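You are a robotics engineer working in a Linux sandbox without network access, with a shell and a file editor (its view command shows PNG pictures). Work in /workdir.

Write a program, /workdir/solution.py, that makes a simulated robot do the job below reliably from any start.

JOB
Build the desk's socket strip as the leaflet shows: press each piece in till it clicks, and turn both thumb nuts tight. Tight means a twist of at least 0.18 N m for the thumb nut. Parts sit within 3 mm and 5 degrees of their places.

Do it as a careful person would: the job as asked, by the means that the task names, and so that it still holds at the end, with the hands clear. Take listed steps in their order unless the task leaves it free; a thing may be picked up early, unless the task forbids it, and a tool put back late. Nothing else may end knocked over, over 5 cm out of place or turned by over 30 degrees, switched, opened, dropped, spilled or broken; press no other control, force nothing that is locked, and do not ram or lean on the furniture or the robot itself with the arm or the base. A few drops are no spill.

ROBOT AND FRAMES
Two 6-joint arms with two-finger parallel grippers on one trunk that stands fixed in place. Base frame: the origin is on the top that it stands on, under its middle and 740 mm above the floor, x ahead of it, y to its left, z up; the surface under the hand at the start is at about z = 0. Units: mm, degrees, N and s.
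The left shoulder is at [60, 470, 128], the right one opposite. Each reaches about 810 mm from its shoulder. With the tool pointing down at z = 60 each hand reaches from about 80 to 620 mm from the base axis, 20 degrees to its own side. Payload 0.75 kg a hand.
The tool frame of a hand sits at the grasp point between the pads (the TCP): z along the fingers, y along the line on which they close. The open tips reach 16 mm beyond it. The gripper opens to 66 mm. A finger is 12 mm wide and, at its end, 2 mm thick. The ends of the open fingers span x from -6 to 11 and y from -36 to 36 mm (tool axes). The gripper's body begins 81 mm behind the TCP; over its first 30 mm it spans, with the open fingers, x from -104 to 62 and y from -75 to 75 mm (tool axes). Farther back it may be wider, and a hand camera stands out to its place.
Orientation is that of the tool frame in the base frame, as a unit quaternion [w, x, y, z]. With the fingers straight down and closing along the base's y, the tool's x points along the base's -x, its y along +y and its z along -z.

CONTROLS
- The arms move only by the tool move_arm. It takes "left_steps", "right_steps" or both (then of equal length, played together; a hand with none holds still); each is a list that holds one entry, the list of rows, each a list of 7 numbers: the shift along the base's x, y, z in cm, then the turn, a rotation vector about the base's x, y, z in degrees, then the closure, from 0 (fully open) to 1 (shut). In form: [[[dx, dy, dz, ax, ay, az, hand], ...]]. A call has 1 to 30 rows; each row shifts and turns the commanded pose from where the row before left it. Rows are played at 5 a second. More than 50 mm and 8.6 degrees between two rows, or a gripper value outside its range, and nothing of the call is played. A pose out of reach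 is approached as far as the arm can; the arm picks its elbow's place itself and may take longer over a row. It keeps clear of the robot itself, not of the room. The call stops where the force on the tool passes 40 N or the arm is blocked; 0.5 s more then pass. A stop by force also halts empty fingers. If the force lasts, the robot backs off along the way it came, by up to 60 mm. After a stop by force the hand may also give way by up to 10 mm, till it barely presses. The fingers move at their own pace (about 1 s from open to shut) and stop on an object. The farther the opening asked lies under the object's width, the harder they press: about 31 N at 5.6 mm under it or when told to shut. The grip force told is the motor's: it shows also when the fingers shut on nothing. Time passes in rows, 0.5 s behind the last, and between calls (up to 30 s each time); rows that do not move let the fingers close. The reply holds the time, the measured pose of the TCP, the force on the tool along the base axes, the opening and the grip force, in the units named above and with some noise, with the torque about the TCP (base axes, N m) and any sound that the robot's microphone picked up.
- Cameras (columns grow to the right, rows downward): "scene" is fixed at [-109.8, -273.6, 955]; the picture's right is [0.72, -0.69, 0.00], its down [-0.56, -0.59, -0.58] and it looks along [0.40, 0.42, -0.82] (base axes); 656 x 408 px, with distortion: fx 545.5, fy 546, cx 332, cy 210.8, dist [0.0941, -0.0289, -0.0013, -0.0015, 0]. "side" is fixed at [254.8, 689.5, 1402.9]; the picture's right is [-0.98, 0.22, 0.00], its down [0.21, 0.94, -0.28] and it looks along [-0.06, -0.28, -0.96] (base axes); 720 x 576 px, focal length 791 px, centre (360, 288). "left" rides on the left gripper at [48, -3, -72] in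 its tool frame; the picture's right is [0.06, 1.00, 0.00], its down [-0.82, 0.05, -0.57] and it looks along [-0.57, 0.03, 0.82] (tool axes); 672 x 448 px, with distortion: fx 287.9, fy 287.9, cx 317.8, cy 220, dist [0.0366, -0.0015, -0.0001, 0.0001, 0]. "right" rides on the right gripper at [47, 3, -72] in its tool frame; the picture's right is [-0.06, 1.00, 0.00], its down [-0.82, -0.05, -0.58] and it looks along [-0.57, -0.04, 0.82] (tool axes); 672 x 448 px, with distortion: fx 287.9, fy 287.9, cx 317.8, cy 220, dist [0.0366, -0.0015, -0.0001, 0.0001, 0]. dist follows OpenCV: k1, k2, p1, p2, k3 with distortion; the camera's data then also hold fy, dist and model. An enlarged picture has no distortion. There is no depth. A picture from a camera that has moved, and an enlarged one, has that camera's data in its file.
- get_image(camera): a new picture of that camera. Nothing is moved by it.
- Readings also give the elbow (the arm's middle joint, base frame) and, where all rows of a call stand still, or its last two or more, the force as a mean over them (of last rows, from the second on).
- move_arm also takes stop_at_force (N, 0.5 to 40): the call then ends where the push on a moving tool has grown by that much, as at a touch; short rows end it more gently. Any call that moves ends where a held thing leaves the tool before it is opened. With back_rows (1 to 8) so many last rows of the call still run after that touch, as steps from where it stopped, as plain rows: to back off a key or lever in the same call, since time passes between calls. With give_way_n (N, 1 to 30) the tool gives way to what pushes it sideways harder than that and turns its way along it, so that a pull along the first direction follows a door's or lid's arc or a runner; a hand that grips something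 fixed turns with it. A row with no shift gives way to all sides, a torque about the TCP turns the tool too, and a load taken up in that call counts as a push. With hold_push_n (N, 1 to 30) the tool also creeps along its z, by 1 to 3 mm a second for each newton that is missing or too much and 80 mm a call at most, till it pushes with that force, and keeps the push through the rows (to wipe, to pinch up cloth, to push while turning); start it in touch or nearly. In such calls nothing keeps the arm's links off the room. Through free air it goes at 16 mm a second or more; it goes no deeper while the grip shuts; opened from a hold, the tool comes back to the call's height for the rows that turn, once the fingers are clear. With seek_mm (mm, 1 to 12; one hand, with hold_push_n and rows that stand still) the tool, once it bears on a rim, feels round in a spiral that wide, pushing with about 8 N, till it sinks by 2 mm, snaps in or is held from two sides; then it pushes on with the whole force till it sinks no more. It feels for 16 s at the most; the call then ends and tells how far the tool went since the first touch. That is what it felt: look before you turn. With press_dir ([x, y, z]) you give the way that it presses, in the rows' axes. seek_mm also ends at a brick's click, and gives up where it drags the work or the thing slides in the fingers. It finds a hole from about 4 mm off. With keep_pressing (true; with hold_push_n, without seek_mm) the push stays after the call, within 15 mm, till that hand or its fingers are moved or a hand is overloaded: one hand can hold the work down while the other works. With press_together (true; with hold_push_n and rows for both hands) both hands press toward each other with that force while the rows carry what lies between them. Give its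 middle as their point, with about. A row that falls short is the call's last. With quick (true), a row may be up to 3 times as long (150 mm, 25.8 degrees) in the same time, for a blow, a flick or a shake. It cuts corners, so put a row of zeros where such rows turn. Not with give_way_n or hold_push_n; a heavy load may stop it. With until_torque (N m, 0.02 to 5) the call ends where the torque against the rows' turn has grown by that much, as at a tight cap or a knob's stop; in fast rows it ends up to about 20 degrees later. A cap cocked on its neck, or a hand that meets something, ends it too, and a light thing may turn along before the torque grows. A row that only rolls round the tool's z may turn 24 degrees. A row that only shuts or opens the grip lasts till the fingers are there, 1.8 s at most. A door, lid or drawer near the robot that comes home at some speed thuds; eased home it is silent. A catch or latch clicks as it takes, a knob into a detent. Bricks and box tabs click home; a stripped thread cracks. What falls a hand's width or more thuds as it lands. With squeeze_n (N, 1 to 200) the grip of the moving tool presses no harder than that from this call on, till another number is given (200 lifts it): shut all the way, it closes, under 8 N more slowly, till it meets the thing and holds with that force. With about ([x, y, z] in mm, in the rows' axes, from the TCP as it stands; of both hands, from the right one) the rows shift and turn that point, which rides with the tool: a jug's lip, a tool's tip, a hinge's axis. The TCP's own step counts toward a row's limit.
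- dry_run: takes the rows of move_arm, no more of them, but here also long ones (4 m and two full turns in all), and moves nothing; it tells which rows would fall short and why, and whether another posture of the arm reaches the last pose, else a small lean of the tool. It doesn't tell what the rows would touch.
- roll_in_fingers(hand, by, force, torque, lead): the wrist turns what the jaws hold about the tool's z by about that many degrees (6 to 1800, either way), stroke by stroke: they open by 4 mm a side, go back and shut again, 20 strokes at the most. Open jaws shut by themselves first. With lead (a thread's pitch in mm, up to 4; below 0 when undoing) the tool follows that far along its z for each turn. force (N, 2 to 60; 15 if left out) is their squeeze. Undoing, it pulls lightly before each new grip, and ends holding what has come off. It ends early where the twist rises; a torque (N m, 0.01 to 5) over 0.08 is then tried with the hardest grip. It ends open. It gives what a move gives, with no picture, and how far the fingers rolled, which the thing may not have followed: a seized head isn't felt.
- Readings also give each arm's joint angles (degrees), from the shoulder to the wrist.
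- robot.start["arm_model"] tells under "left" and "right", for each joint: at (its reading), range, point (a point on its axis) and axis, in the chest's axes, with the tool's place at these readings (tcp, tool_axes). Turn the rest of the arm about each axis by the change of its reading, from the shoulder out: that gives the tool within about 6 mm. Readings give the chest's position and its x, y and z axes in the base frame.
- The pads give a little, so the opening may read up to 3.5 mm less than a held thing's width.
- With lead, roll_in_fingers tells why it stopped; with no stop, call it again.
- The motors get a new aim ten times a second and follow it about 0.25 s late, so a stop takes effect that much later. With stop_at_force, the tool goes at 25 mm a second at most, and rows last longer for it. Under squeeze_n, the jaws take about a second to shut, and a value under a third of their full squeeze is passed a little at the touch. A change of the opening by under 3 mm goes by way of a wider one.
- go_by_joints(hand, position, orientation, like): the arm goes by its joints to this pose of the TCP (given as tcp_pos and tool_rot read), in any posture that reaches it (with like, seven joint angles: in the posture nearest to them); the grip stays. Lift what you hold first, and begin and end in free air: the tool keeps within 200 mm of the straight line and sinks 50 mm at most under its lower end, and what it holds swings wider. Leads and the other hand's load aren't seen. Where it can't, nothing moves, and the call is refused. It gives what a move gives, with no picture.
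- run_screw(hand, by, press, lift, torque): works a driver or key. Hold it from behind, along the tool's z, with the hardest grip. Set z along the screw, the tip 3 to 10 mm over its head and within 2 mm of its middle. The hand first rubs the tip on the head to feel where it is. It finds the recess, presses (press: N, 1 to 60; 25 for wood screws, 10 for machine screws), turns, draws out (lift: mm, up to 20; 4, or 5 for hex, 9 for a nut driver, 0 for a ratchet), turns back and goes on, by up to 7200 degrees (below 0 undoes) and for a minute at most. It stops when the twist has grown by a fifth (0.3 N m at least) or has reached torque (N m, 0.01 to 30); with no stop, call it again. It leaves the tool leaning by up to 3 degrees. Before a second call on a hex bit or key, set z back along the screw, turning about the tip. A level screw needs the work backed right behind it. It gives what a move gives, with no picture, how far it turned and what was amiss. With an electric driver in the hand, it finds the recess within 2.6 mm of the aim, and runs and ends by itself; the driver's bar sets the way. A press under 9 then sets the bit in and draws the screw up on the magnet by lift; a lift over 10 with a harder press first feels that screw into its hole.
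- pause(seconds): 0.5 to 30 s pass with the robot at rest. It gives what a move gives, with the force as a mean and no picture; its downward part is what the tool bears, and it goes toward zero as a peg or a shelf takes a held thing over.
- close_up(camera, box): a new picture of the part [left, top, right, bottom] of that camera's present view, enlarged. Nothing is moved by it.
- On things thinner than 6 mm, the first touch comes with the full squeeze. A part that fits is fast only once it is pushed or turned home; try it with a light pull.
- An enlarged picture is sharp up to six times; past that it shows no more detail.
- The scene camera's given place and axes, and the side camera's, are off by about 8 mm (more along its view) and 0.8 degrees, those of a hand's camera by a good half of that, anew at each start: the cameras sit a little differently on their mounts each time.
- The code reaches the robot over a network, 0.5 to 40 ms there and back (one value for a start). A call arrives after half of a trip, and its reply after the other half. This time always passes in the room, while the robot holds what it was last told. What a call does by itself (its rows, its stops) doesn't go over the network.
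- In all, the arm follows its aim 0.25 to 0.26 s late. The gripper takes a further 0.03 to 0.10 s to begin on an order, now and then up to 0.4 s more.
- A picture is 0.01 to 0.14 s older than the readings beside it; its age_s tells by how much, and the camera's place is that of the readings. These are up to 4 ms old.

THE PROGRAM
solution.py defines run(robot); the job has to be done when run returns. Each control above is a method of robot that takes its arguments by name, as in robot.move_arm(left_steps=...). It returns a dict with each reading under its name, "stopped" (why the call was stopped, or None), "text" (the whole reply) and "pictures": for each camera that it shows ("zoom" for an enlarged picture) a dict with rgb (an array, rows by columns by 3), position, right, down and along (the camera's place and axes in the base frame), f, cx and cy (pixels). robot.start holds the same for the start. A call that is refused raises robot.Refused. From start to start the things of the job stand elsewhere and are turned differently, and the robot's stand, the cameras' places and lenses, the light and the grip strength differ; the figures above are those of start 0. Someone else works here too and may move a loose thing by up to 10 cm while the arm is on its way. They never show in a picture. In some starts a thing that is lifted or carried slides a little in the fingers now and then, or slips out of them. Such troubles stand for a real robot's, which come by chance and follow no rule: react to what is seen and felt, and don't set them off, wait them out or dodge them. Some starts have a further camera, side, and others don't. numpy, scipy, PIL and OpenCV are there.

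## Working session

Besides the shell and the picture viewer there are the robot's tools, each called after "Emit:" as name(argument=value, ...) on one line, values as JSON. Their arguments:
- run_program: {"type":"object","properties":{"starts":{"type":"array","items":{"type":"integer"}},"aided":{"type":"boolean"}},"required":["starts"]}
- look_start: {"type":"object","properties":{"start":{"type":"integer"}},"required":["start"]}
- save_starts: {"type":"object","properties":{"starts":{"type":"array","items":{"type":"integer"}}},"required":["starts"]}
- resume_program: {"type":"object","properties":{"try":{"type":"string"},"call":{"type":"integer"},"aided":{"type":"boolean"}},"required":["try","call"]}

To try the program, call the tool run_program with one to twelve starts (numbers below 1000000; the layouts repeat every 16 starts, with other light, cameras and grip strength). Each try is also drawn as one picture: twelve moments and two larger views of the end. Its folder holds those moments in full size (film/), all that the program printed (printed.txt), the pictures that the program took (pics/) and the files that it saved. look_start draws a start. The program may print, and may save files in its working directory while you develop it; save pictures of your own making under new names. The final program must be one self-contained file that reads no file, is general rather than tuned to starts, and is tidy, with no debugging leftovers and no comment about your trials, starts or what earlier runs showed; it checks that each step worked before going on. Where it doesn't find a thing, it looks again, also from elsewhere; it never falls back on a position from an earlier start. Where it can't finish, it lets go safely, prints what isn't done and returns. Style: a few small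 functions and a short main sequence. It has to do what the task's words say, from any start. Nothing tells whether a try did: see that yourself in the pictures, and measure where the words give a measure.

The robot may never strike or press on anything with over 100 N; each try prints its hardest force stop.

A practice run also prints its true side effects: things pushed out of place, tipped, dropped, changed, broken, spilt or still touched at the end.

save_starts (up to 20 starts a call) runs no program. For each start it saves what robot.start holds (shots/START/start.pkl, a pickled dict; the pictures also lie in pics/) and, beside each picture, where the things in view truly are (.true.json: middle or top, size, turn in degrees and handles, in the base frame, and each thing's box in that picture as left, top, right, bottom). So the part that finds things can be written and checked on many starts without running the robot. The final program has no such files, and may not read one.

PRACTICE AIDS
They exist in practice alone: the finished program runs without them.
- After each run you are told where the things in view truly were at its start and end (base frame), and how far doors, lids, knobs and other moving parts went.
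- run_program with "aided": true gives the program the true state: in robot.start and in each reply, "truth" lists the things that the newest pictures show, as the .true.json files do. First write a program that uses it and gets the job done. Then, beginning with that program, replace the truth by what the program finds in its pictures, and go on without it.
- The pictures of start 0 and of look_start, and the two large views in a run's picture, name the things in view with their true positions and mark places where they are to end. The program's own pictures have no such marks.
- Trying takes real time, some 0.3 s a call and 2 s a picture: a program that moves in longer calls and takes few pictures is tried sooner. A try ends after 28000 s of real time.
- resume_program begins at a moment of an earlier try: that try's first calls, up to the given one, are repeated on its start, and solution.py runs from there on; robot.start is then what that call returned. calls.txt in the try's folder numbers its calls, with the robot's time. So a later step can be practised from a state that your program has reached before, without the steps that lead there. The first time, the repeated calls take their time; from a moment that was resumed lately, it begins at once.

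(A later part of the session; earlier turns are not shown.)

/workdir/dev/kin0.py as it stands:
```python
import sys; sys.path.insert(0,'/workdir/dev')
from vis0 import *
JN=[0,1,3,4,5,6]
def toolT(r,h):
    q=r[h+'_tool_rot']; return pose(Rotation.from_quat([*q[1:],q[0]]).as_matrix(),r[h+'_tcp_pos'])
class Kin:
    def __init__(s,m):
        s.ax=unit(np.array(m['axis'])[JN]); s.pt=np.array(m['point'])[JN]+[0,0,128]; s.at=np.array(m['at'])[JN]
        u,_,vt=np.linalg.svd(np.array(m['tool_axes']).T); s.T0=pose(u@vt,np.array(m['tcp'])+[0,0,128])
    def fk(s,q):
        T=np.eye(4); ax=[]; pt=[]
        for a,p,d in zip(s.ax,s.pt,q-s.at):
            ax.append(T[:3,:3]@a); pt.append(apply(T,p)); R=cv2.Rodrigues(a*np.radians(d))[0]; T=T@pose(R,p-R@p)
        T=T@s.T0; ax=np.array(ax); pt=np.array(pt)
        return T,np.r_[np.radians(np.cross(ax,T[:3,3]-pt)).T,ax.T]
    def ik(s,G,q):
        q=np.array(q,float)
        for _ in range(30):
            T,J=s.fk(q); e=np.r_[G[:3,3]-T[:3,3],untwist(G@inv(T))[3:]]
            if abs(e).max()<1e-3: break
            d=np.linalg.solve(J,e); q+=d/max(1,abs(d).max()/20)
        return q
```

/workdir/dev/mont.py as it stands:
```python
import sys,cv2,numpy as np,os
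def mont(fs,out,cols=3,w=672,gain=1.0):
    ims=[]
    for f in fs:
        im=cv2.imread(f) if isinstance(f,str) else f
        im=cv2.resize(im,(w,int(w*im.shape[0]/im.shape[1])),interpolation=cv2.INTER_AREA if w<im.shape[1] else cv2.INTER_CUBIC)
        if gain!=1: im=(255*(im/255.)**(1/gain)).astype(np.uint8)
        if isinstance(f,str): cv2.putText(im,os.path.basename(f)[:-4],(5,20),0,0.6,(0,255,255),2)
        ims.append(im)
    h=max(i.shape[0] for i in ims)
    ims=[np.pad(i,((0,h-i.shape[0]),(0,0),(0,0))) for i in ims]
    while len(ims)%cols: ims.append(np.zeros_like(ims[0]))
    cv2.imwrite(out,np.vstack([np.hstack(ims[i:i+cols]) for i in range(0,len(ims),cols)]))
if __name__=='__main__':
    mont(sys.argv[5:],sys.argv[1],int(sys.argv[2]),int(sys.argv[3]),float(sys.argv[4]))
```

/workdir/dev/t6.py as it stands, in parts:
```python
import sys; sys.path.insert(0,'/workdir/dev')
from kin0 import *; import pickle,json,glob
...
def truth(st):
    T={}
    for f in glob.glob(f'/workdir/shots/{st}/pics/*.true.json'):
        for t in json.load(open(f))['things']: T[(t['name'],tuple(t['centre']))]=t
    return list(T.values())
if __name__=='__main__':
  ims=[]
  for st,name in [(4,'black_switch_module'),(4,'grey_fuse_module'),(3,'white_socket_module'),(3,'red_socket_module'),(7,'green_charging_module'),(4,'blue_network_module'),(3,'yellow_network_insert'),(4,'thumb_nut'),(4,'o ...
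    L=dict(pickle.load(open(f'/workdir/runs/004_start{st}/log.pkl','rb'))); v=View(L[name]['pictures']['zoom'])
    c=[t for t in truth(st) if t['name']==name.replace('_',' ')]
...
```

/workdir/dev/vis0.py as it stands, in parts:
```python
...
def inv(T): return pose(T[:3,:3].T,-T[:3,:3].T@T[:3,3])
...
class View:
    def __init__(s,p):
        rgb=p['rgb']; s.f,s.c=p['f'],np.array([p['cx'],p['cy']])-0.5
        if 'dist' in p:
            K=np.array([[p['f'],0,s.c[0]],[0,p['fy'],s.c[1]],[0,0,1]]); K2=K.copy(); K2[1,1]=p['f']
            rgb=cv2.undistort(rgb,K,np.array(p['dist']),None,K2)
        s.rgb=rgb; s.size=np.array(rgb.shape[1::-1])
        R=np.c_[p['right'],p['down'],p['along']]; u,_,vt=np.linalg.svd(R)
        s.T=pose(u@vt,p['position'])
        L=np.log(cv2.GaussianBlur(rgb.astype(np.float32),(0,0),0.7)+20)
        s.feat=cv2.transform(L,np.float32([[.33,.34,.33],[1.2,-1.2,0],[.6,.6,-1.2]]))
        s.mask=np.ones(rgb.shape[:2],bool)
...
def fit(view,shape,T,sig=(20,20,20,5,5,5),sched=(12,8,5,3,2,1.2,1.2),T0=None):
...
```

View /workdir/v/a.png

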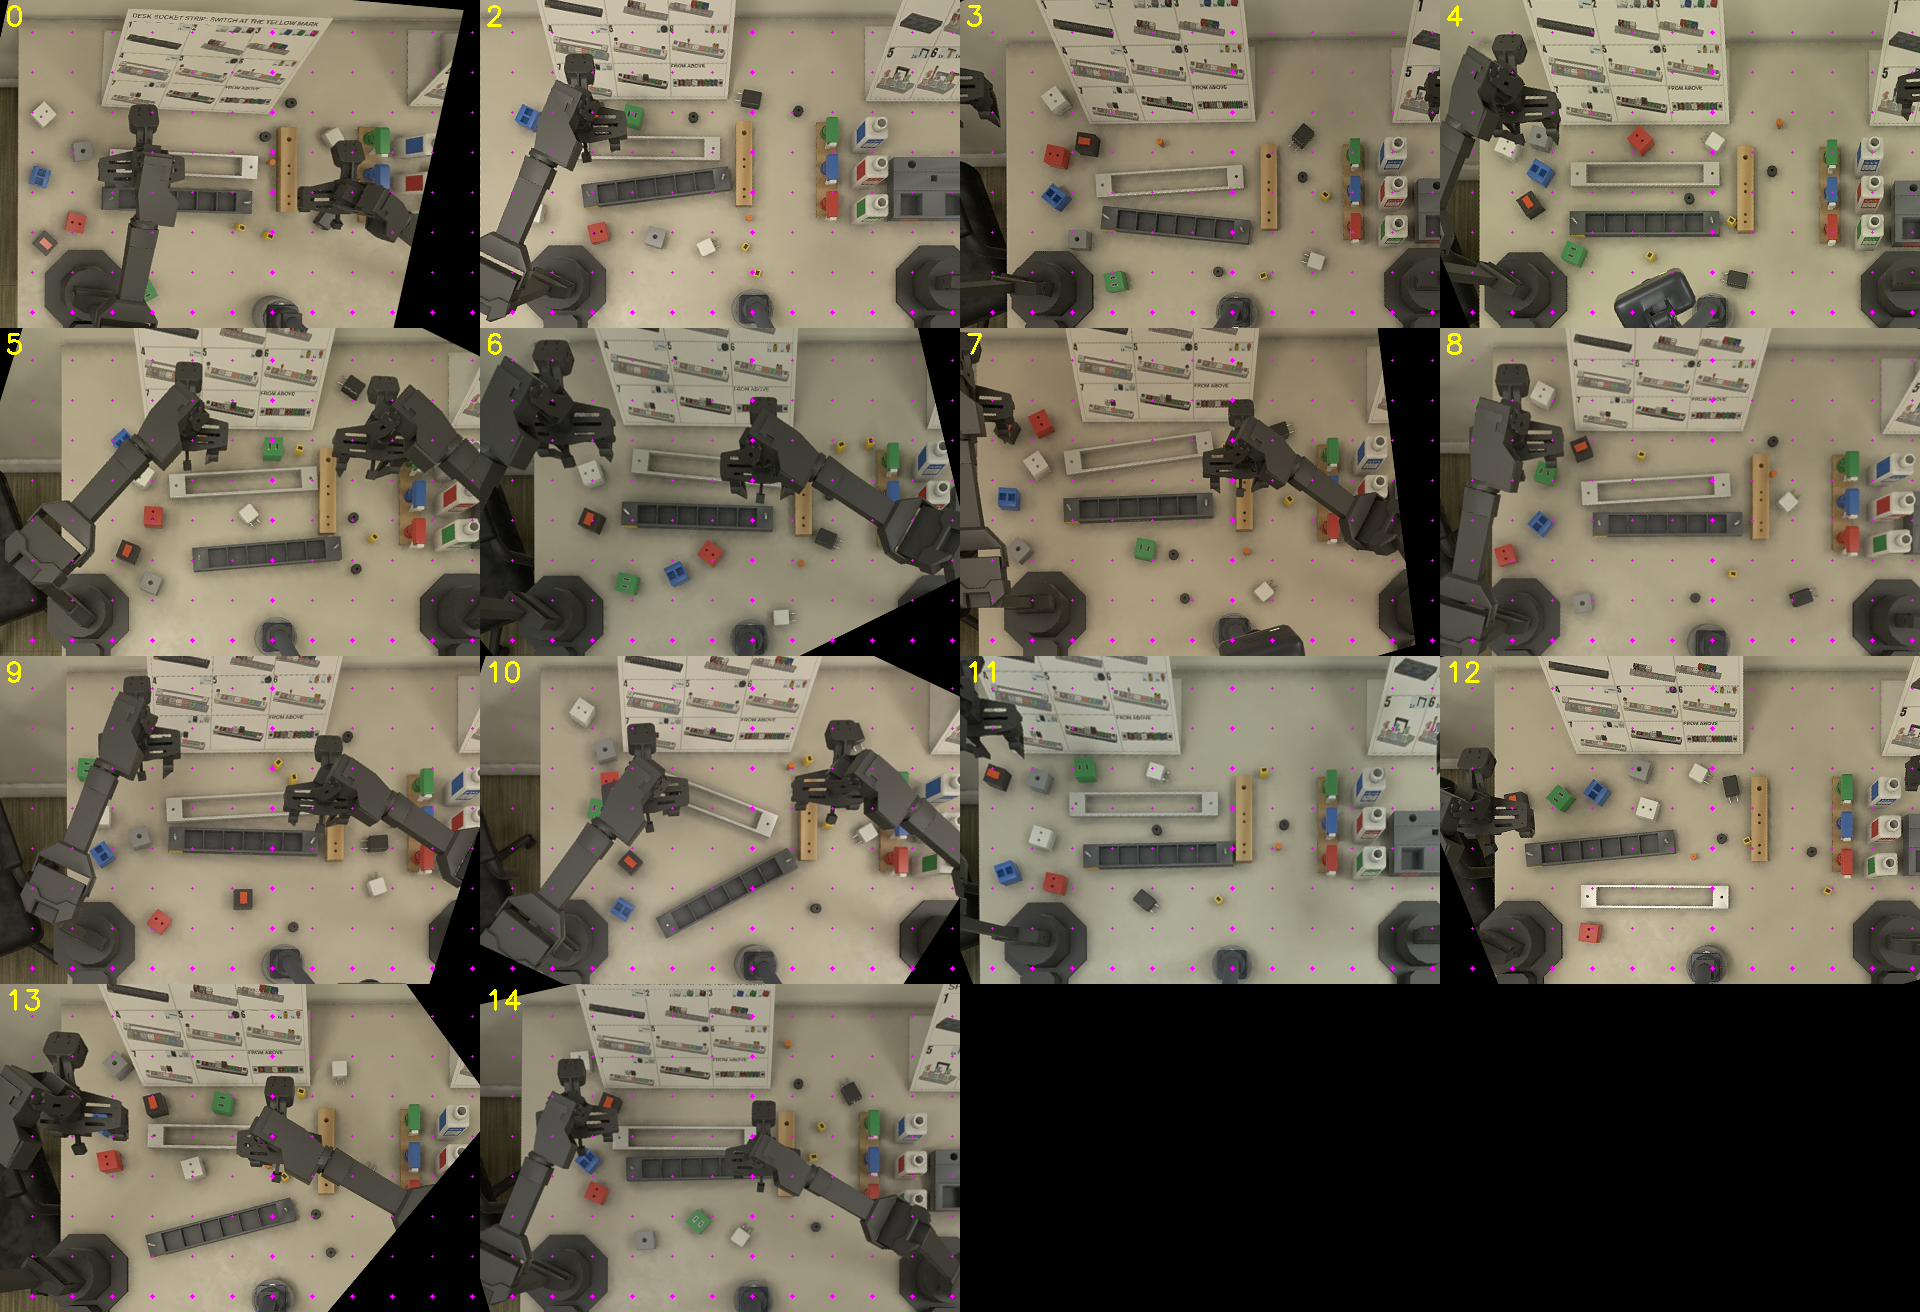

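```bash
mkdir -p /workdir/src && cd /workdir/src && cat > a_geo.py <<'E'
"""Builds the desk's socket strip with two arms and their hand cameras.

Lengths are in mm and angles in degrees. A pose is a 4x4 matrix; a step between two poses is
six numbers, a shift and a rotation vector, both along the axes that the poses are given in.
"""
from functools import lru_cache

import cv2
import numpy as np
from numpy.linalg import inv, norm
from scipy.spatial import ConvexHull
from scipy.spatial.transform import Rotation

UP = np.array([0.0, 0.0, 1.0])


# ---------------------------------------------------------------- geometry

def pose(rotation=np.eye(3), place=(0, 0, 0)):
    result = np.zeros(np.broadcast_shapes(np.shape(rotation)[:-2], np.shape(place)[:-1]) + (4, 4))
    result[..., :3, :3], result[..., :3, 3], result[..., 3, 3] = rotation, place, 1
    return result


def shift(x=0, y=0, z=0):
    return pose(place=(x, y, z))


def turn(axis, angle):
    """The rotation about "x", "y" or "z"; an array of angles gives an array of poses."""
    i, j = {"x": (1, 2), "y": (2, 0), "z": (0, 1)}[axis]
    result = np.zeros(np.shape(angle) + (4, 4)) + np.eye(4)
    result[..., i, i] = result[..., j, j] = np.cos(np.radians(angle))
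    result[..., j, i] = np.sin(np.radians(angle))
    result[..., i, j] = -result[..., j, i]
    return result


def nudge(start, step):
    rotation = cv2.Rodrigues(np.radians(np.array(step[3:], float)))[0]
    return pose(rotation @ start[:3, :3], start[:3, 3] + step[:3])


def step_to(goal, start):
    rotation = Rotation.from_matrix(goal[:3, :3] @ start[:3, :3].T)
    return np.r_[goal[:3, 3] - start[:3, 3], rotation.as_rotvec(degrees=True)]


def apply(frame, points):
    return np.asarray(points, float) @ np.swapaxes(frame[..., :3, :3], -1, -2) + frame[..., None, :3, 3]


def unit(vector):
    return vector / (norm(vector, axis=-1, keepdims=True) + 1e-12)


def tilt(frame):
    """How far the frame's z leans from the vertical."""
    return np.degrees(np.arccos(np.clip(frame[..., 2, 2], -1, 1)))


def spread(*deviations):
    return np.diag(np.square(deviations, dtype=float))


def rect(length, width, x=0, y=0):
    return np.array([[-1, -1], [1, -1], [1, 1], [-1, 1]]) * [length / 2, width / 2] + [x, y]


def ring(diameter, x=0, y=0, corners=12):
    angles = np.arange(corners) * 2 * np.pi / corners
    radius = diameter / (1 + np.cos(np.pi / corners))
    return np.c_[np.cos(angles), np.sin(angles)] * radius + [x, y]


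def level(outline, z):
    return np.c_[outline, np.full(len(outline), z)]


def between(start, end, spacing):
    count = max(1, round(norm(np.subtract(end, start)) / spacing))
    return start + np.outer((np.arange(count) + 0.5) / count, np.subtract(end, start))


class Shape:
    """Convex solids, with sample points on their edges and their coloured skin.

    A row of `edges` is a point, the edge's direction, the normals of the faces that meet there,
    and a radius: a rounded edge (radius over 0) shows only where it is part of the outline.
    """

    def __init__(self, spacing=3.0):
        self.spacing = spacing
        self.planes = np.zeros((0, 6, 4))
        self.corners, self.edges, self.skin = np.zeros((0, 3)), np.zeros((0, 13)), np.zeros((0, 4))

    def line(self, start, end, faces=(UP, UP), radius=0):
        points = between(start, end, self.spacing)
        rest = np.r_[unit(np.subtract(end, start)), faces[0], faces[1], radius]
        self.edges = np.r_[self.edges, np.c_[points, np.tile(rest, (len(points), 1))]]
        return self

    def mark(self, outline, z, facing=UP):
        corners = level(outline, z)
        for start, end in zip(corners, np.roll(corners, -1, 0)):
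            self.line(start, end, (facing, facing))
        return self

    def solid(self, corners, margin=0):
        planes = np.unique(ConvexHull(corners).equations.round(4), axis=0) - [0, 0, 0, margin]
        return self._join(planes[None], corners)

    def block(self, outline, low, high, margin=0):
        return self.solid(np.r_[level(outline, low), level(outline, high)], margin)

    def paint(self, points, colour):
        self.skin = np.r_[self.skin, np.c_[points, np.full(len(points), list(COLOURS).index(colour))]]
        return self

    def rim(self, outline, low, high, colour=None, radius=0):
        """The edges and side skin of a prism, grown by `radius` all round."""
        lows, highs = level(outline, low), level(outline, high)
        normals = unit(np.cross(np.roll(lows, -1, 0) - lows, UP))
        for i, normal in enumerate(normals):
            j = (i + 1) % len(outline)
            self.line(highs[i], highs[j], (normal, UP), radius).line(lows[i], lows[j], (normal, -UP), radius)
            self.line(lows[j], highs[j], (normal, normals[j]), radius or 0.01 * (len(outline) > 4))
            for point in between(lows[i], lows[j], 3 * self.spacing) if colour else ():
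                self.paint(between(point, point + UP * (high - low), 3 * self.spacing) + normal * radius, colour)
        return self

    def prism(self, outline, low, high, colour=None, radius=0):
        self.block(outline, low, high, 0.7 * radius).rim(outline, low, high, colour, radius)
        for share in (0.45, 0.8) if colour else ():
            inner = outline.mean(0) + share * (outline - outline.mean(0))
            for start, end in zip(inner, np.roll(inner, -1, 0)):
                points = between(start, end, 3 * self.spacing)
                self.paint(np.r_[level(points, high + radius), level(points, low - radius)], colour)
        return self

    def add(self, other, at=np.eye(4)):
        directions = (other.edges[:, 3:12].reshape(-1, 3) @ at[:3, :3].T).reshape(-1, 9)
        self.edges = np.r_[self.edges, np.c_[apply(at, other.edges[:, :3]), directions, other.edges[:, 12]]]
        self.skin = np.r_[self.skin, np.c_[apply(at, other.skin[:, :3]), other.skin[:, 3]]]
        return self._join(other.planes @ inv(at), apply(at, other.corners))

    def _join(self, planes, corners):
        faces = max(planes.shape[1], self.planes.shape[1])
        padded = [np.pad(p, ((0, 0), (0, faces - p.shape[1]), (0, 0)), "edge") for p in (self.planes, planes)]
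        self.planes, self.corners = np.concatenate(padded), np.r_[self.corners, corners]
        self.radius = norm(self.corners, axis=1).max()
        return self

    def heights(self, points):
        """How far the points lie outside each face, as an array of faces by solids by points."""
        planes = np.swapaxes(self.planes, 0, 1).astype(np.float32)
        return planes[..., :3] @ points.astype(np.float32).T + planes[..., 3:]

    def distance(self, points):
        return self.heights(points).max(0).min(0)

    def hides(self, points, eye):
        near, far = self.heights(points) + 0.2, self.heights(eye[None]) + 0.2
        crossing = near / np.where(near == far, 1e-6, near - far)
        enter, leave = np.where(near > far, crossing, 0).max(0), np.where(near > far, 1, crossing).min(0)
        return (np.maximum(enter, 0) < np.minimum(leave, 1)).any(0)
E
cat > b_parts.py <<'E'


# ---------------------------------------------------------------- what things look like

# Ranges of brightness, red against green and yellow against blue, as logs relative to the table.
COLOURS = {
    "black": ((-1.9, -0.6), (-0.10, 0.03), (-0.24, -0.02)),
    "slate": ((-1.7, -0.4), (-0.12, -0.02), (-0.28, -0.10)),
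    "grey": ((-1.0, -0.05), (-0.10, -0.03), (-0.22, -0.09)),
    "white": ((-0.45, 0.6), (-0.07, -0.02), (-0.16, -0.04)),
    "red": ((-1.4, -0.2), (0.70, 1.30), (0.25, 0.62)),
    "green": ((-1.4, -0.2), (-1.00, -0.30), (-0.05, 0.25)),
    "blue": ((-1.5, -0.2), (-0.90, -0.30), (-1.40, -0.65)),
    "yellow": ((-1.3, 0.1), (0.05, 0.30), (0.75, 1.90)),
    "orange": ((-1.1, 0.0), (0.42, 1.00), (0.58, 1.40)),
    "wood": ((-0.8, 0.2), (0.14, 0.40), (0.25, 0.65)),
}
PITCH, STUD = 49, 168


def module(colour, *marks):
    shape = Shape(2.5).prism(rect(45, 45), -17, 17, colour)
    for outline in marks:
        shape.mark(outline, 17)
    return shape


def charger(colour, height):
    top = height / 2
    shape = Shape(2).prism(rect(32, 19), 21.5 - top, top - 2.5, colour, 2.5).mark(rect(12, 5), top)
    for x in (-9.5, 9.5):
        shape.prism(rect(0.4, 0.4, x), 2 - top, 19 - top, radius=1.8)
    return shape


def trough_shape():
    shape = Shape(4).prism(rect(370, 58), -10, 10, "slate")
    for pocket in range(6):
        shape.mark(rect(47.3, 47.3, (pocket - 2.5) * PITCH), 10)
    for x in (-STUD, STUD):
        shape.prism(rect(0.4, 0.4, x), 10, 40, radius=2.3)
    return shape


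def frame_shape():
    shape = Shape(4).rim(rect(370, 58), -8, 8, "white")
    for side in (-1, 1):
        shape.block(rect(39, 58, side * 165.5), -8, 8).block(rect(292, 5.75, 0, side * 26.125), -8, 8)
        shape.mark(rect(292, 46.5), 8 * side, UP * side).mark(ring(7.5, side * STUD), 8)
        shape.paint(level(ring(26, side * 165), 8), "white")
        shape.paint(between([-146, side * 26, 8], [146, side * 26, 8], 12), "white")
    return shape


def block_shape():
    return Shape(4).prism(rect(215, 36), -12, 12, "wood")


@lru_cache(None)
def fingers(gap):
    """The two fingers in the tool frame."""
    shape = Shape(2)
    for side in (-1, 1):
        def section(back):
            width = [-0.7 - 0.44 * back, 9.3 + 0.2 * back]
            depth = [gap / 2 + 0.14 * back, gap / 2 + 1.5 + 0.44 * back]
            return np.array([[x, side * y, 16 - back] for x in width for y in depth])

        tip, root = section(0), section(55)
        shape.solid(np.r_[tip, root, root - 25 * UP])
        facing = [np.array([1, 0, -1])] * 2
        shape.line(tip[0], tip[2], facing).line(tip[2], tip[3], facing)
        shape.line(tip[0], root[0], facing).line(tip[3], section(35)[3], facing)
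    return shape
E
cat > c_vis.py <<'E'


# ---------------------------------------------------------------- fitting shapes to a picture

class View:
    """An undistorted picture, the camera's pose, and the (shape, pose) pairs that may hide things."""

    def __init__(self, picture, camera, blockers=()):
        self.camera, self.blockers = camera, blockers
        self.focal, self.centre = picture["f"], np.array([picture["cx"], picture["cy"]]) - 0.5
        self.size = np.array(picture["rgb"].shape[1::-1])
        logs = np.log(cv2.GaussianBlur(picture["rgb"].astype(np.float32), (0, 0), 0.7) + 8)
        self.tone = cv2.transform(logs, np.float32([[1 / 3, 1 / 3, 1 / 3], [1, -1, 0], [0.5, 0.5, -1]]))

    def project(self, points):
        local = (points - self.camera[:3, 3]) @ self.camera[:3, :3]
        return local[..., :2] / np.maximum(local[..., 2:], 1) * self.focal + self.centre

    def pixel(self, points):
        """How many mm a pixel spans at these points."""
        return np.maximum((points - self.camera[:3, 3]) @ self.camera[:3, 2], 1) / self.focal

    def read(self, pixels):
        pixels = np.atleast_2d(pixels[..., 0]).astype(np.float32), np.atleast_2d(pixels[..., 1]).astype(np.float32)
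        return cv2.remap(self.tone, *pixels, cv2.INTER_LINEAR, borderMode=cv2.BORDER_REPLICATE)

    def sees(self, points):
        pixels, eye = self.project(points), self.camera[:3, 3]
        seen = ((pixels > 4) & (pixels < self.size - 5)).all(1)
        for shape, at in self.blockers:
            rays, middle = unit(points - eye), at[:3, 3] - eye
            near = seen & (middle @ middle - (rays @ middle) ** 2 < shape.radius ** 2)
            if near.any():
                seen[near] = ~shape.hides(apply(inv(at), points[near]), apply(inv(at), eye)[0])
        return seen

    def motion(self, points, about):
        """How the points' pixels move with each number of a step of the thing at `about`."""
        slopes = (self.project(points) - self.centre) / self.focal
        axes = self.camera[:3, :3].T
        shifts = (axes[:2] - slopes[..., None] * axes[2]) / self.pixel(points)[:, None, None]
        return np.concatenate([shifts, np.radians(np.cross((points - about[:3, 3])[:, None], shifts))], 2)


def likeness(tone, colour):
    """From 0 to 1, how well tones relative to the table's suit a colour."""
    low, high = np.float32(COLOURS[colour]).T
    softness = np.float32([0.15, 0.012, 0.02]) + np.float32([0, 0.1, 0.1]) * np.minimum(abs(low), abs(high))
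    outside = np.maximum(np.maximum(low - tone, tone - high), 0) / softness
    return np.exp(-0.5 * np.einsum("...i,...i", outside, outside))


def edges_seen(view, shape, at):
    """The visible edge points of a shape and their directions, both in its own frame, and their share."""
    eye = apply(inv(at), view.camera[:3, 3])[0]
    edges = shape.edges
    first, second = (((eye - edges[:, :3]) * edges[:, k:k + 3]).sum(1) > 0 for k in (6, 9))
    edges = edges[np.where(edges[:, 12] > 0, first != second, first | second)]
    outward = unit(np.cross(edges[:, 3:6], eye - edges[:, :3]))
    outward *= np.sign((outward * (edges[:, 6:9] + edges[:, 9:12])).sum(1))[:, None]
    points = edges[:, :3] + outward * edges[:, 12:]
    seen = view.sees(apply(at, points))
    share = seen.mean()
    seen[seen] = ~shape.hides(points[seen], eye)
    return points[seen], edges[seen, 3:6], share


def skin_seen(view, shape, at):
    skin = shape.skin[view.sees(apply(at, shape.skin[:, :3]))]
    skin = skin[~shape.hides(skin[:, :3], apply(inv(at), view.camera[:3, 3])[0])]
    return view.project(apply(at, skin[:, :3])), skin[:, 3].astype(int)


def edge_normals(view, points, directions, at):
    pixels = view.project(apply(at, points))
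    along = unit(view.project(apply(at, points + 0.1 * directions)) - pixels)
    return pixels, np.c_[-along[:, 1], along[:, 0]]


def edge_maps(tone):
    """For eight directions across an edge, how much each pixel stands out as lying on such an edge."""
    dx, dy = cv2.Sobel(tone, -1, 1, 0, scale=1 / 8), cv2.Sobel(tone, -1, 0, 1, scale=1 / 8)
    xx, xy, yy = (np.einsum("ijk,ijk->ij", a, b) for a, b in ((dx, dx), (dx, dy), (dy, dy)))
    total = xx + yy + 1e-9
    strength = total / (total + 0.035 ** 2)
    maps = []
    for angle in np.arange(8) * np.pi / 8:
        c, s = np.float32([np.cos(angle), np.sin(angle)])
        edge = strength * ((c * c * xx + 2 * c * s * xy + s * s * yy) / total) ** 4
        maps.append(cv2.GaussianBlur(edge, (0, 0), 0.8) - 0.7 * cv2.GaussianBlur(edge, (0, 0), 3.5))
    return maps


def sweep(view, shape, guesses, doubt, cell):
    """Slides each guess across the picture. Gives (merit, guess, best place for it), best first."""
    drawn = [(at, *edges_seen(view, shape, at)[:2]) for at in guesses]
    drawn = [(at, points, *edge_normals(view, points, ways, at)) for at, points, ways in drawn if len(points) > 9]
    if not drawn:
        return []
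    middle = apply(drawn[0][0], drawn[0][1].mean(0))
    scale = min(1.0, view.pixel(middle)[0] / cell)
    motion = view.motion(middle, drawn[0][0])[0]
    reach = int(np.clip(2.5 * scale * np.linalg.eigvalsh(motion @ doubt @ motion.T)[-1] ** 0.5, 3, 45))
    tone = cv2.resize(view.tone, None, fx=scale, fy=scale, interpolation=cv2.INTER_AREA)
    tone = cv2.copyMakeBorder(tone, *[reach + 8] * 4, cv2.BORDER_REPLICATE)
    covered = np.concatenate([item[2] for item in drawn]) * scale
    corner, end = covered.min(0).astype(int), covered.max(0).astype(int) + 2 * reach + 17
    tone = tone[corner[1]:end[1], corner[0]:end[0]]
    used = np.unique(shape.skin[:, 3]).astype(int)
    maps = np.array(edge_maps(tone) + [likeness(tone, list(COLOURS)[index]) for index in used])
    windows = np.lib.stride_tricks.sliding_window_view(maps, (2 * reach + 1,) * 2, (1, 2))

    def total(pixels, layers, most):
        every = len(pixels) // most + 1
        spots = np.rint((pixels[::every] + 0.5) * scale + 7.5 - corner).astype(int)
        spots = spots.clip(0, np.array(windows.shape[2:0:-1]) - 1)
        return windows[layers[::every], spots[:, 1], spots[:, 0]].sum(0) / max(len(spots), 1)

    results = []
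    for at, points, pixels, normals in drawn:
        merit = total(pixels, np.rint(np.arctan2(normals[:, 1], normals[:, 0]) * 8 / np.pi).astype(int) % 8, 250)
        spots, colours = skin_seen(view, shape, at)
        merit = merit * (len(points) / len(drawn[0][1])) ** 0.5 + 0.2 * total(spots, 8 + used.searchsorted(colours), 40)
        anchor, moved = points.mean(0), at
        aim = view.project(apply(at, anchor))[0] + (np.array(cv2.minMaxLoc(merit)[3]) - reach) / scale
        for _ in range(2):
            motion = view.motion(apply(moved, anchor), moved)[0]
            miss = aim - view.project(apply(moved, anchor))[0]
            moved = nudge(moved, doubt @ motion.T @ np.linalg.solve(motion @ doubt @ motion.T, miss))
        results.append((merit.max(), at, moved))
    return sorted(results, key=lambda result: -result[0])


def crossings(view, pixels, normals, reach):
    """Sharp steps of tone across each edge point: how far off they lie, and how clear they are."""
    across = pixels[:, None] + np.arange(-reach - 5, reach + 6)[:, None] * normals[:, None]
    along = normals[:, None, ::-1] * [1.5, -1.5]
    profile = view.read(across) + view.read(across + along) + view.read(across - along)
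    slope = norm(profile[:, 2:] - profile[:, :-2], axis=2) / 6
    before, peak, after = slope[:, 3:-5], slope[:, 4:-4], slope[:, 5:-3]
    sharp = np.maximum(peak - 0.8 * np.minimum(slope[:, :-8], slope[:, 8:]), 0)
    offsets = np.arange(-reach, reach + 1) + 0.5 * (before - after) / np.minimum(before - 2 * peak + after, -1e-9)
    return offsets, np.where((peak >= before) & (peak > after), sharp / (sharp + 0.015), 0) ** 2


class Fit:
    """A shape drawn onto the edges of a picture, starting at `start`, for a prior (guess, doubt)."""

    def __init__(self, view, shape, guess, doubt, start, cell):
        self.pose, self.score, self.colour, self.merit, self.weight = start, 0, 0, -np.inf, np.zeros((6, 6))
        for coarseness in (1, 0.7, 0.45, 0.3, 0.15, 0, 0):
            if coarseness in (1, 0.3):
                points, directions, self.share = edges_seen(view, shape, self.pose)
            if len(points) < 10:
                return
            pixels, normals = edge_normals(view, points, directions, self.pose)
            pixel = view.pixel(apply(self.pose, points))
            width = np.maximum(0.8, np.maximum(0.2, 1.3 * coarseness * np.maximum(cell, pixel)) / pixel)
            offsets, clear = crossings(view, pixels, normals, min(30, int(2.5 * width.max()) + 1))
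            motion = np.einsum("ni,nij->nj", normals, view.motion(apply(self.pose, points), self.pose))
            step, strain = np.zeros(6), inv(doubt) @ step_to(self.pose, guess)
            for _ in range(3):
                votes = clear * np.exp(-0.5 * ((offsets - (motion @ step)[:, None]) / width[:, None]) ** 2)
                pull = motion / ((votes.sum(1) + 0.1) * width ** 2 * (1 + len(points) / 100))[:, None]
                self.weight = pull.T @ (motion * votes.sum(1)[:, None])
                step = np.linalg.solve(self.weight + inv(doubt), pull.T @ (votes * offsets).sum(1) - strain)
            self.pose = nudge(self.pose, step)
        spots, colours = skin_seen(view, shape, self.pose)
        suits = [likeness(view.read(spots[colours == k])[0], list(COLOURS)[k]) for k in set(colours)]
        self.colour = np.concatenate(suits).mean() if suits else 1
        self.score = np.minimum(1.4 * votes.max(1), 1).mean()
        self.merit = (self.score + 0.4 * self.colour - 0.65) * len(points) ** 0.5


def locate(view, shape, guesses, doubt, tries=3):
    """The best fit of a shape near any of the guesses, or None if the view shows none of them."""
    cell = min(3.0, shape.radius / 22)
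    starts = []
    for _, guess, moved in sweep(view, shape, guesses, doubt, cell):
        if len(starts) < tries and all(abs(apply(moved, shape.corners) - apply(other, shape.corners)).max() > 3 * cell
                                       for _, other in starts):
            starts.append((guess, moved))
    fits = [Fit(view, shape, guess, doubt, moved, cell) for guess, moved in starts]
    return max(fits, key=lambda fit: fit.merit, default=None)
E
cat > /workdir/dev/t11.py <<'E'
import sys,pickle,time; sys.path.insert(0,'/workdir/dev')
for f in ('a_geo','b_parts','c_vis'): exec(compile(open(f'/workdir/src/{f}.py').read(),f,'exec'))
from mont import mont
np.set_printoptions(suppress=True,linewidth=200,precision=2)
from kin0 import toolT
import vis0
from t6 import truth
def cam(p):
    u,_,vt=np.linalg.svd(np.c_[p['right'],p['down'],p['along']]); return pose(u@vt,p['position'])
def draw(view,rgb,items,gain=1.4):
    im=(255*(rgb[:,:,::-1]/255.)**(1/gain)).astype(np.uint8).copy()
    for sh,T in items:
        for u in view.project(apply(T,edges_seen(view,sh,T)[0])): cv2.circle(im,tuple((u*16).astype(int)),12,(255,0,255),-1,cv2.LINE_AA,4)
    return im
SH={'black_switch_module':module('black').prism(rect(16,28),17,21,'orange'),'grey_fuse_module':module('grey',ring(13)),'white_socket_module':module('white',ring(7.7,-9.5),ring(7.7,9.5)),'red_socket_module':module('red',ring(7.7,-9.5),ring(7.7,9.5)),
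'green_charging_module':module('green',rect(15,7,0,9.25),rect(15,7,0,-9.25)),'blue_network_module':module('blue',rect(17,19,11),rect(17,19,-11)),'yellow_network_insert':Shape(1.5).prism(rect(15,17),-15,15,'yellow').mark(rect(9.3,12.4),15),
'thumb_nut':Shape(2).prism(ring(25.4,corners=20),-8,8,'black').mark(ring(7),8),'orange_fuse_carrier':Shape(1.5).prism(ring(15.6),0,15,'orange').prism(ring(10),-15,0),'white_charger':charger('white',56),'black_charger':charger('black',66)}
if __name__=='__main__':
  ims=[]
  for st in (3,4,7,13):
    L=pickle.load(open(f'/workdir/runs/004_start{st}/log.pkl','rb'))
    for name,r in L:
        if name not in SH: continue
        p=r['pictures']['zoom']; v=View(p,cam(p)); v.tone-=np.median(v.tone[::4,::4].reshape(-1,3),0)+np.float32([.1,0,0]); sh=SH[name]
        h=min(('left','right'),key=lambda h:norm(np.subtract(r[h+'_tcp_pos'],p['position'])))
        c=[t for t in truth(st) if t['name']==name.replace('_',' ')]; t=min(c,key=lambda t:norm(apply(v.camera,[0,0,125])-t['centre']))
        t0=time.time()
        f=locate(View(p,inv(toolT(r,h))@v.camera),fingers(66),[shift(*np.array([-.57,0,.82])*d) for d in range(-12,13,3)],spread(5,5,5,.3,.3,.3))
        v.blockers=[(fingers(65),toolT(r,h)@f.pose)]
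        R=turn('x',90) if 'charger' in name else np.eye(4)
        yaws=np.arange(0,360,6) if 'charger' in name else [0] if 'nut' in name or 'carrier' in name else np.arange(0,180,6)
        g=locate(v,sh,[shift(*t['centre'])@turn('z',a)@R for a in yaws],spread(15,15,8,3,3,10))
        yaw=np.degrees(np.arctan2(g.pose[1,0],g.pose[0,0]))
        print(st,name[:12].ljust(12),f'fing {f.score:.2f}',f.pose[:3,3],f'sc {g.score:.2f} col {g.colour:.2f} sh {g.share:.2f}',g.pose[:3,3]-t['centre'],round((yaw-t['yaw']+90)%180-90),round(time.time()-t0,2))
        uv=v.project(g.pose[:3,3]).astype(int); im=np.pad(draw(v,p['rgb'],[(sh,g.pose)]),((200,200),(200,200),(0,0))); k=int(sh.radius/v.pixel(g.pose[:3,3])*1.15)
        ims.append(im[uv[1]+200-k:uv[1]+200+k,uv[0]+200-k:uv[0]+200+k])
  mont(ims,'/workdir/v/a.png',8,240)
E
cd /workdir; rm -f v/a.png; OMP_NUM_THREADS=1 python3 dev/t11.py
```

```text
Traceback (most recent call last):
  File "/workdir/dev/t11.py", line 25, in <module>
    h=min(('left','right'),key=lambda h:norm(np.subtract(r[h+'_tcp_pos'],p['position'])))
  File "/workdir/dev/t11.py", line 25, in <lambda>
    h=min(('left','right'),key=lambda h:norm(np.subtract(r[h+'_tcp_pos'],p['position'])))
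                                                         ~^^^^^^^^^^^^^^
KeyError: 'left_tcp_pos'
```

```bash
cd /workdir && python3 - <<'E'
s=open('dev/t11.py').read()
s=s.replace("""        h=min(('left','right'),key=lambda h:norm(np.subtract(r[h+'_tcp_pos'],p['position'])))\n""","""        S=pickle.load(open(f'/workdir/shots/{st}/start.pkl','rb')); h='left'; M=inv(toolT(S,h))@cam(S['pictures'][h]); Tt=v.camera@inv(M)\n""")
s=s.replace("toolT(r,h)","Tt")
open('dev/t11.py','w').write(s)
E
rm -f v/a.png; OMP_NUM_THREADS=1 python3 dev/t11.py; cat runs/004_start4/solution.py | tail -20; cat runs/004_start4/pics/005_zoom.json
```

```text
3 black_switch fing 1.00 [-1.41 -4.55 -5.75] sc 0.80 col 0.87 sh 1.00 [-1.35 -4.28  5.01] 2 0.32
3 white_socket fing 1.00 [-1.4  -4.54 -5.71] sc 0.54 col 0.81 sh 1.00 [-0.36 -3.19  6.99] 1 0.28
3 red_socket_m fing 0.94 [-1.44 -4.52 -5.72] sc 0.87 col 1.00 sh 1.00 [-0.26 -4.08  6.44] 2 0.29
3 blue_network fing 1.00 [-1.39 -4.55 -5.78] sc 0.61 col 0.82 sh 1.00 [ 0.99 -6.38  4.99] 1 0.31
3 thumb_nut    fing 1.00 [-1.42 -4.55 -5.71] sc 0.64 col 0.83 sh 1.00 [-5.99 -4.94  8.13] 36 0.13
3 yellow_netwo fing 0.52 [-2.85  1.93 -7.12] sc 0.93 col 0.88 sh 1.00 [-2.7  11.25  0.12] 1 0.28
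3 white_charge fing 0.66 [  1.     4.38 -14.85] sc 0.62 col 0.66 sh 1.00 [-12.62   1.64   0.82] -89 0.39
3 black_charge fing 0.70 [  0.99   4.31 -14.45] sc 0.71 col 0.82 sh 1.00 [ 2.84  6.08 -0.33] -2 0.39
3 orange_fuse_ fing 1.00 [-1.4  -4.54 -5.72] sc 0.60 col 0.96 sh 1.00 [ 1.97 -8.08  4.09] -31 0.13
4 black_switch fing 1.00 [ 0.58 -3.11 -4.04] sc 0.78 col 0.75 sh 1.00 [-0.9  -0.26  1.13] -1 0.31
4 grey_fuse_mo fing 1.00 [ 0.59 -3.13 -4.  ] sc 0.80 col 0.91 sh 1.00 [-2.   -4.01  3.13] -1 0.25
4 white_socket fing 0.99 [ 0.58 -3.1  -3.91] sc 0.53 col 0.92 sh 1.00 [-0.12 -3.52  2.71] -2 0.29
4 red_socket_m fing 1.00 [ 0.59 -3.11 -3.99] sc 0.87 col 0.99 sh 0.92 [-13.07 -33.98   0.92] -4 0.28
4 blue_network fing 1.00 [ 0.58 -3.12 -4.01] sc 0.77 col 0.72 sh 1.00 [-1.39 -3.74  2.59] -1 0.3
4 thumb_nut    fing 0.97 [ 0.55 -3.08 -3.9 ] sc 0.67 col 0.84 sh 1.00 [-2.07 -7.36 -1.63] -1 0.09
4 yellow_netwo fing 0.48 [-2.02  4.28 -5.72] sc 0.54 col 0.29 sh 1.00 [ 7.03 -5.49 -7.23] -4 0.21
4 black_charge fing 0.49 [-2.51  4.07 -4.92] sc 0.81 col 0.78 sh 1.00 [ 8.26 -5.3  -6.58] -3 0.25
4 orange_fuse_ fing 0.49 [-2.16  4.18 -5.13] sc 0.60 col 0.97 sh 1.00 [ 10.05  -2.87 -14.01] -49 0.09
7 black_switch fing 0.97 [ 3.76 -2.88  3.48] sc 0.70 col 0.68 sh 1.00 [-0.86  1.1  -9.  ] 5 0.2
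7 white_socket fing 0.92 [ 3.69 -2.92  3.58] sc 0.58 col 0.99 sh 1.00 [-0.59  1.24 -5.7 ] 5 0.2
7 red_socket_m fing 0.97 [ 3.78 -2.9   3.57] sc 0.72 col 0.79 sh 1.00 [-0.28  1.9  -6.12] 4 0.28
7 green_chargi fing 0.97 [ 3.72 -2.93  3.55] sc 0.72 col 0.93 sh 1.00 [-5.54 -0.26 -5.18] 5 0.2
7 blue_network fing 1.00 [ 3.73 -2.88  3.48] sc 0.76 col 0.71 sh 1.00 [ 0.38 -1.09 -6.9 ] 5 0.2
7 thumb_nut    fing 1.00 [ 3.74 -2.87  3.47] sc 0.59 col 0.81 sh 1.00 [-3.89  1.64 -4.97] 80 0.08
7 yellow_netwo fing 0.48 [-0.04 -2.13 -4.95] sc 0.90 col 0.57 sh 1.00 [ 5.6  -6.25  5.86] 1 0.22
7 white_charge fing 0.46 [-0.07 -2.13 -4.94] sc 0.73 col 0.63 sh 1.00 [10.2  -6.41  5.11] 2 0.28
7 orange_fuse_ fing 0.50 [ 0.08 -2.06 -5.16] sc 0.65 col 0.97 sh 1.00 [ 9.92 -2.67  2.65] 68 0.09
13 black_switch fing 1.00 [  5.13   1.15 -13.36] sc 0.68 col 0.69 sh 1.00 [-7.07 11.75  1.98] 6 0.28
13 grey_fuse_mo fing 1.00 [  5.12   1.16 -13.31] sc 0.55 col 0.93 sh 1.00 [-9.1   8.18  3.85] -86 0.27
13 white_socket fing 1.00 [  5.12   1.14 -13.32] sc 0.64 col 0.73 sh 1.00 [-4.07 17.14  5.26] 5 0.31
13 red_socket_m fing 1.00 [  5.11   1.13 -13.35] sc 0.78 col 0.73 sh 1.00 [-9.49  7.62  4.94] 4 0.3
13 green_chargi fing 1.00 [  5.13   1.14 -13.32] sc 0.75 col 0.85 sh 1.00 [-4.15 15.81  4.84] 5 0.24
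13 blue_network fing 0.95 [  5.11   1.15 -13.35] sc 0.68 col 0.78 sh 1.00 [-8.9   7.43  3.59] 6 0.23
13 thumb_nut    fing 0.47 [-1.22  2.02 -3.73] sc 0.61 col 0.78 sh 1.00 [-4.52  7.28  5.78] -64 0.08
13 yellow_netwo fing 0.56 [-2.14  2.06 -9.66] sc 0.88 col 0.70 sh 1.00 [-3.31  9.01  5.  ] 3 0.23
13 black_charge fing 0.55 [-2.12  1.99 -9.7 ] sc 0.73 col 0.91 sh 1.00 [1.07 6.87 2.9 ] 2 0.29
13 orange_fuse_ fing 1.00 [  5.12   1.15 -13.31] sc 0.59 col 0.98 sh 1.00 [ 4.39 15.86  1.62] -87 0.1
        cv2.imwrite(name+'.png',r['pictures']['zoom']['rgb'][:,:,::-1])
        log.append((name,r))
    s=r['pictures']['side']
    def px(P):
        d=np.array(P)-s['position']; return s['cx']+s['f']*(d@s['right'])/(d@s['along']), s['cy']+s['f']*(d@s['down'])/(d@s['along'])
    things=[t for t in r['truth'] if 'spray' not in t['name'] and 'bottle' not in t['name']]
    seen=set()
    for t in things:
        n=t['name'].replace(' ','_'); c=np.array(t['centre'],float)
        if n in seen or 'trough' in n or 'frame' in n: continue
        h='left' if c[1]>0 else 'right'
        if np.hypot(c[0]-60,abs(c[1])-470)>560 or np.hypot(c[0]-60,abs(c[1])-470)<200: continue
        seen.add(n)
        a=np.degrees(np.arctan2(c[1]-(470 if h=='left' else -470),c[0]-60))
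        R=Rz(a)@Ry(-20)@DOWN
        p=c+R@np.array([30,0,-45.])
        go(h,[*cmd[h][0][:2],180],cmd[h][1]); go(h,[p[0],p[1],180],R); go(h,p+[0,0,8],R)
        pic(h,[200,90,440,280],n)
    pickle.dump(log,open('log.pkl','wb'))
    print(t0,time.time())
{"position": [160.6, 460.9, 116.5], "right": [0.0287, 0.9992, -0.0283], "down": [0.5604, 0.0073, 0.8281], "along": [0.8277, -0.0397, -0.5598], "f": 682.6, "cx": 330.8, "cy": 305.9, "age_s": 0.041}
```

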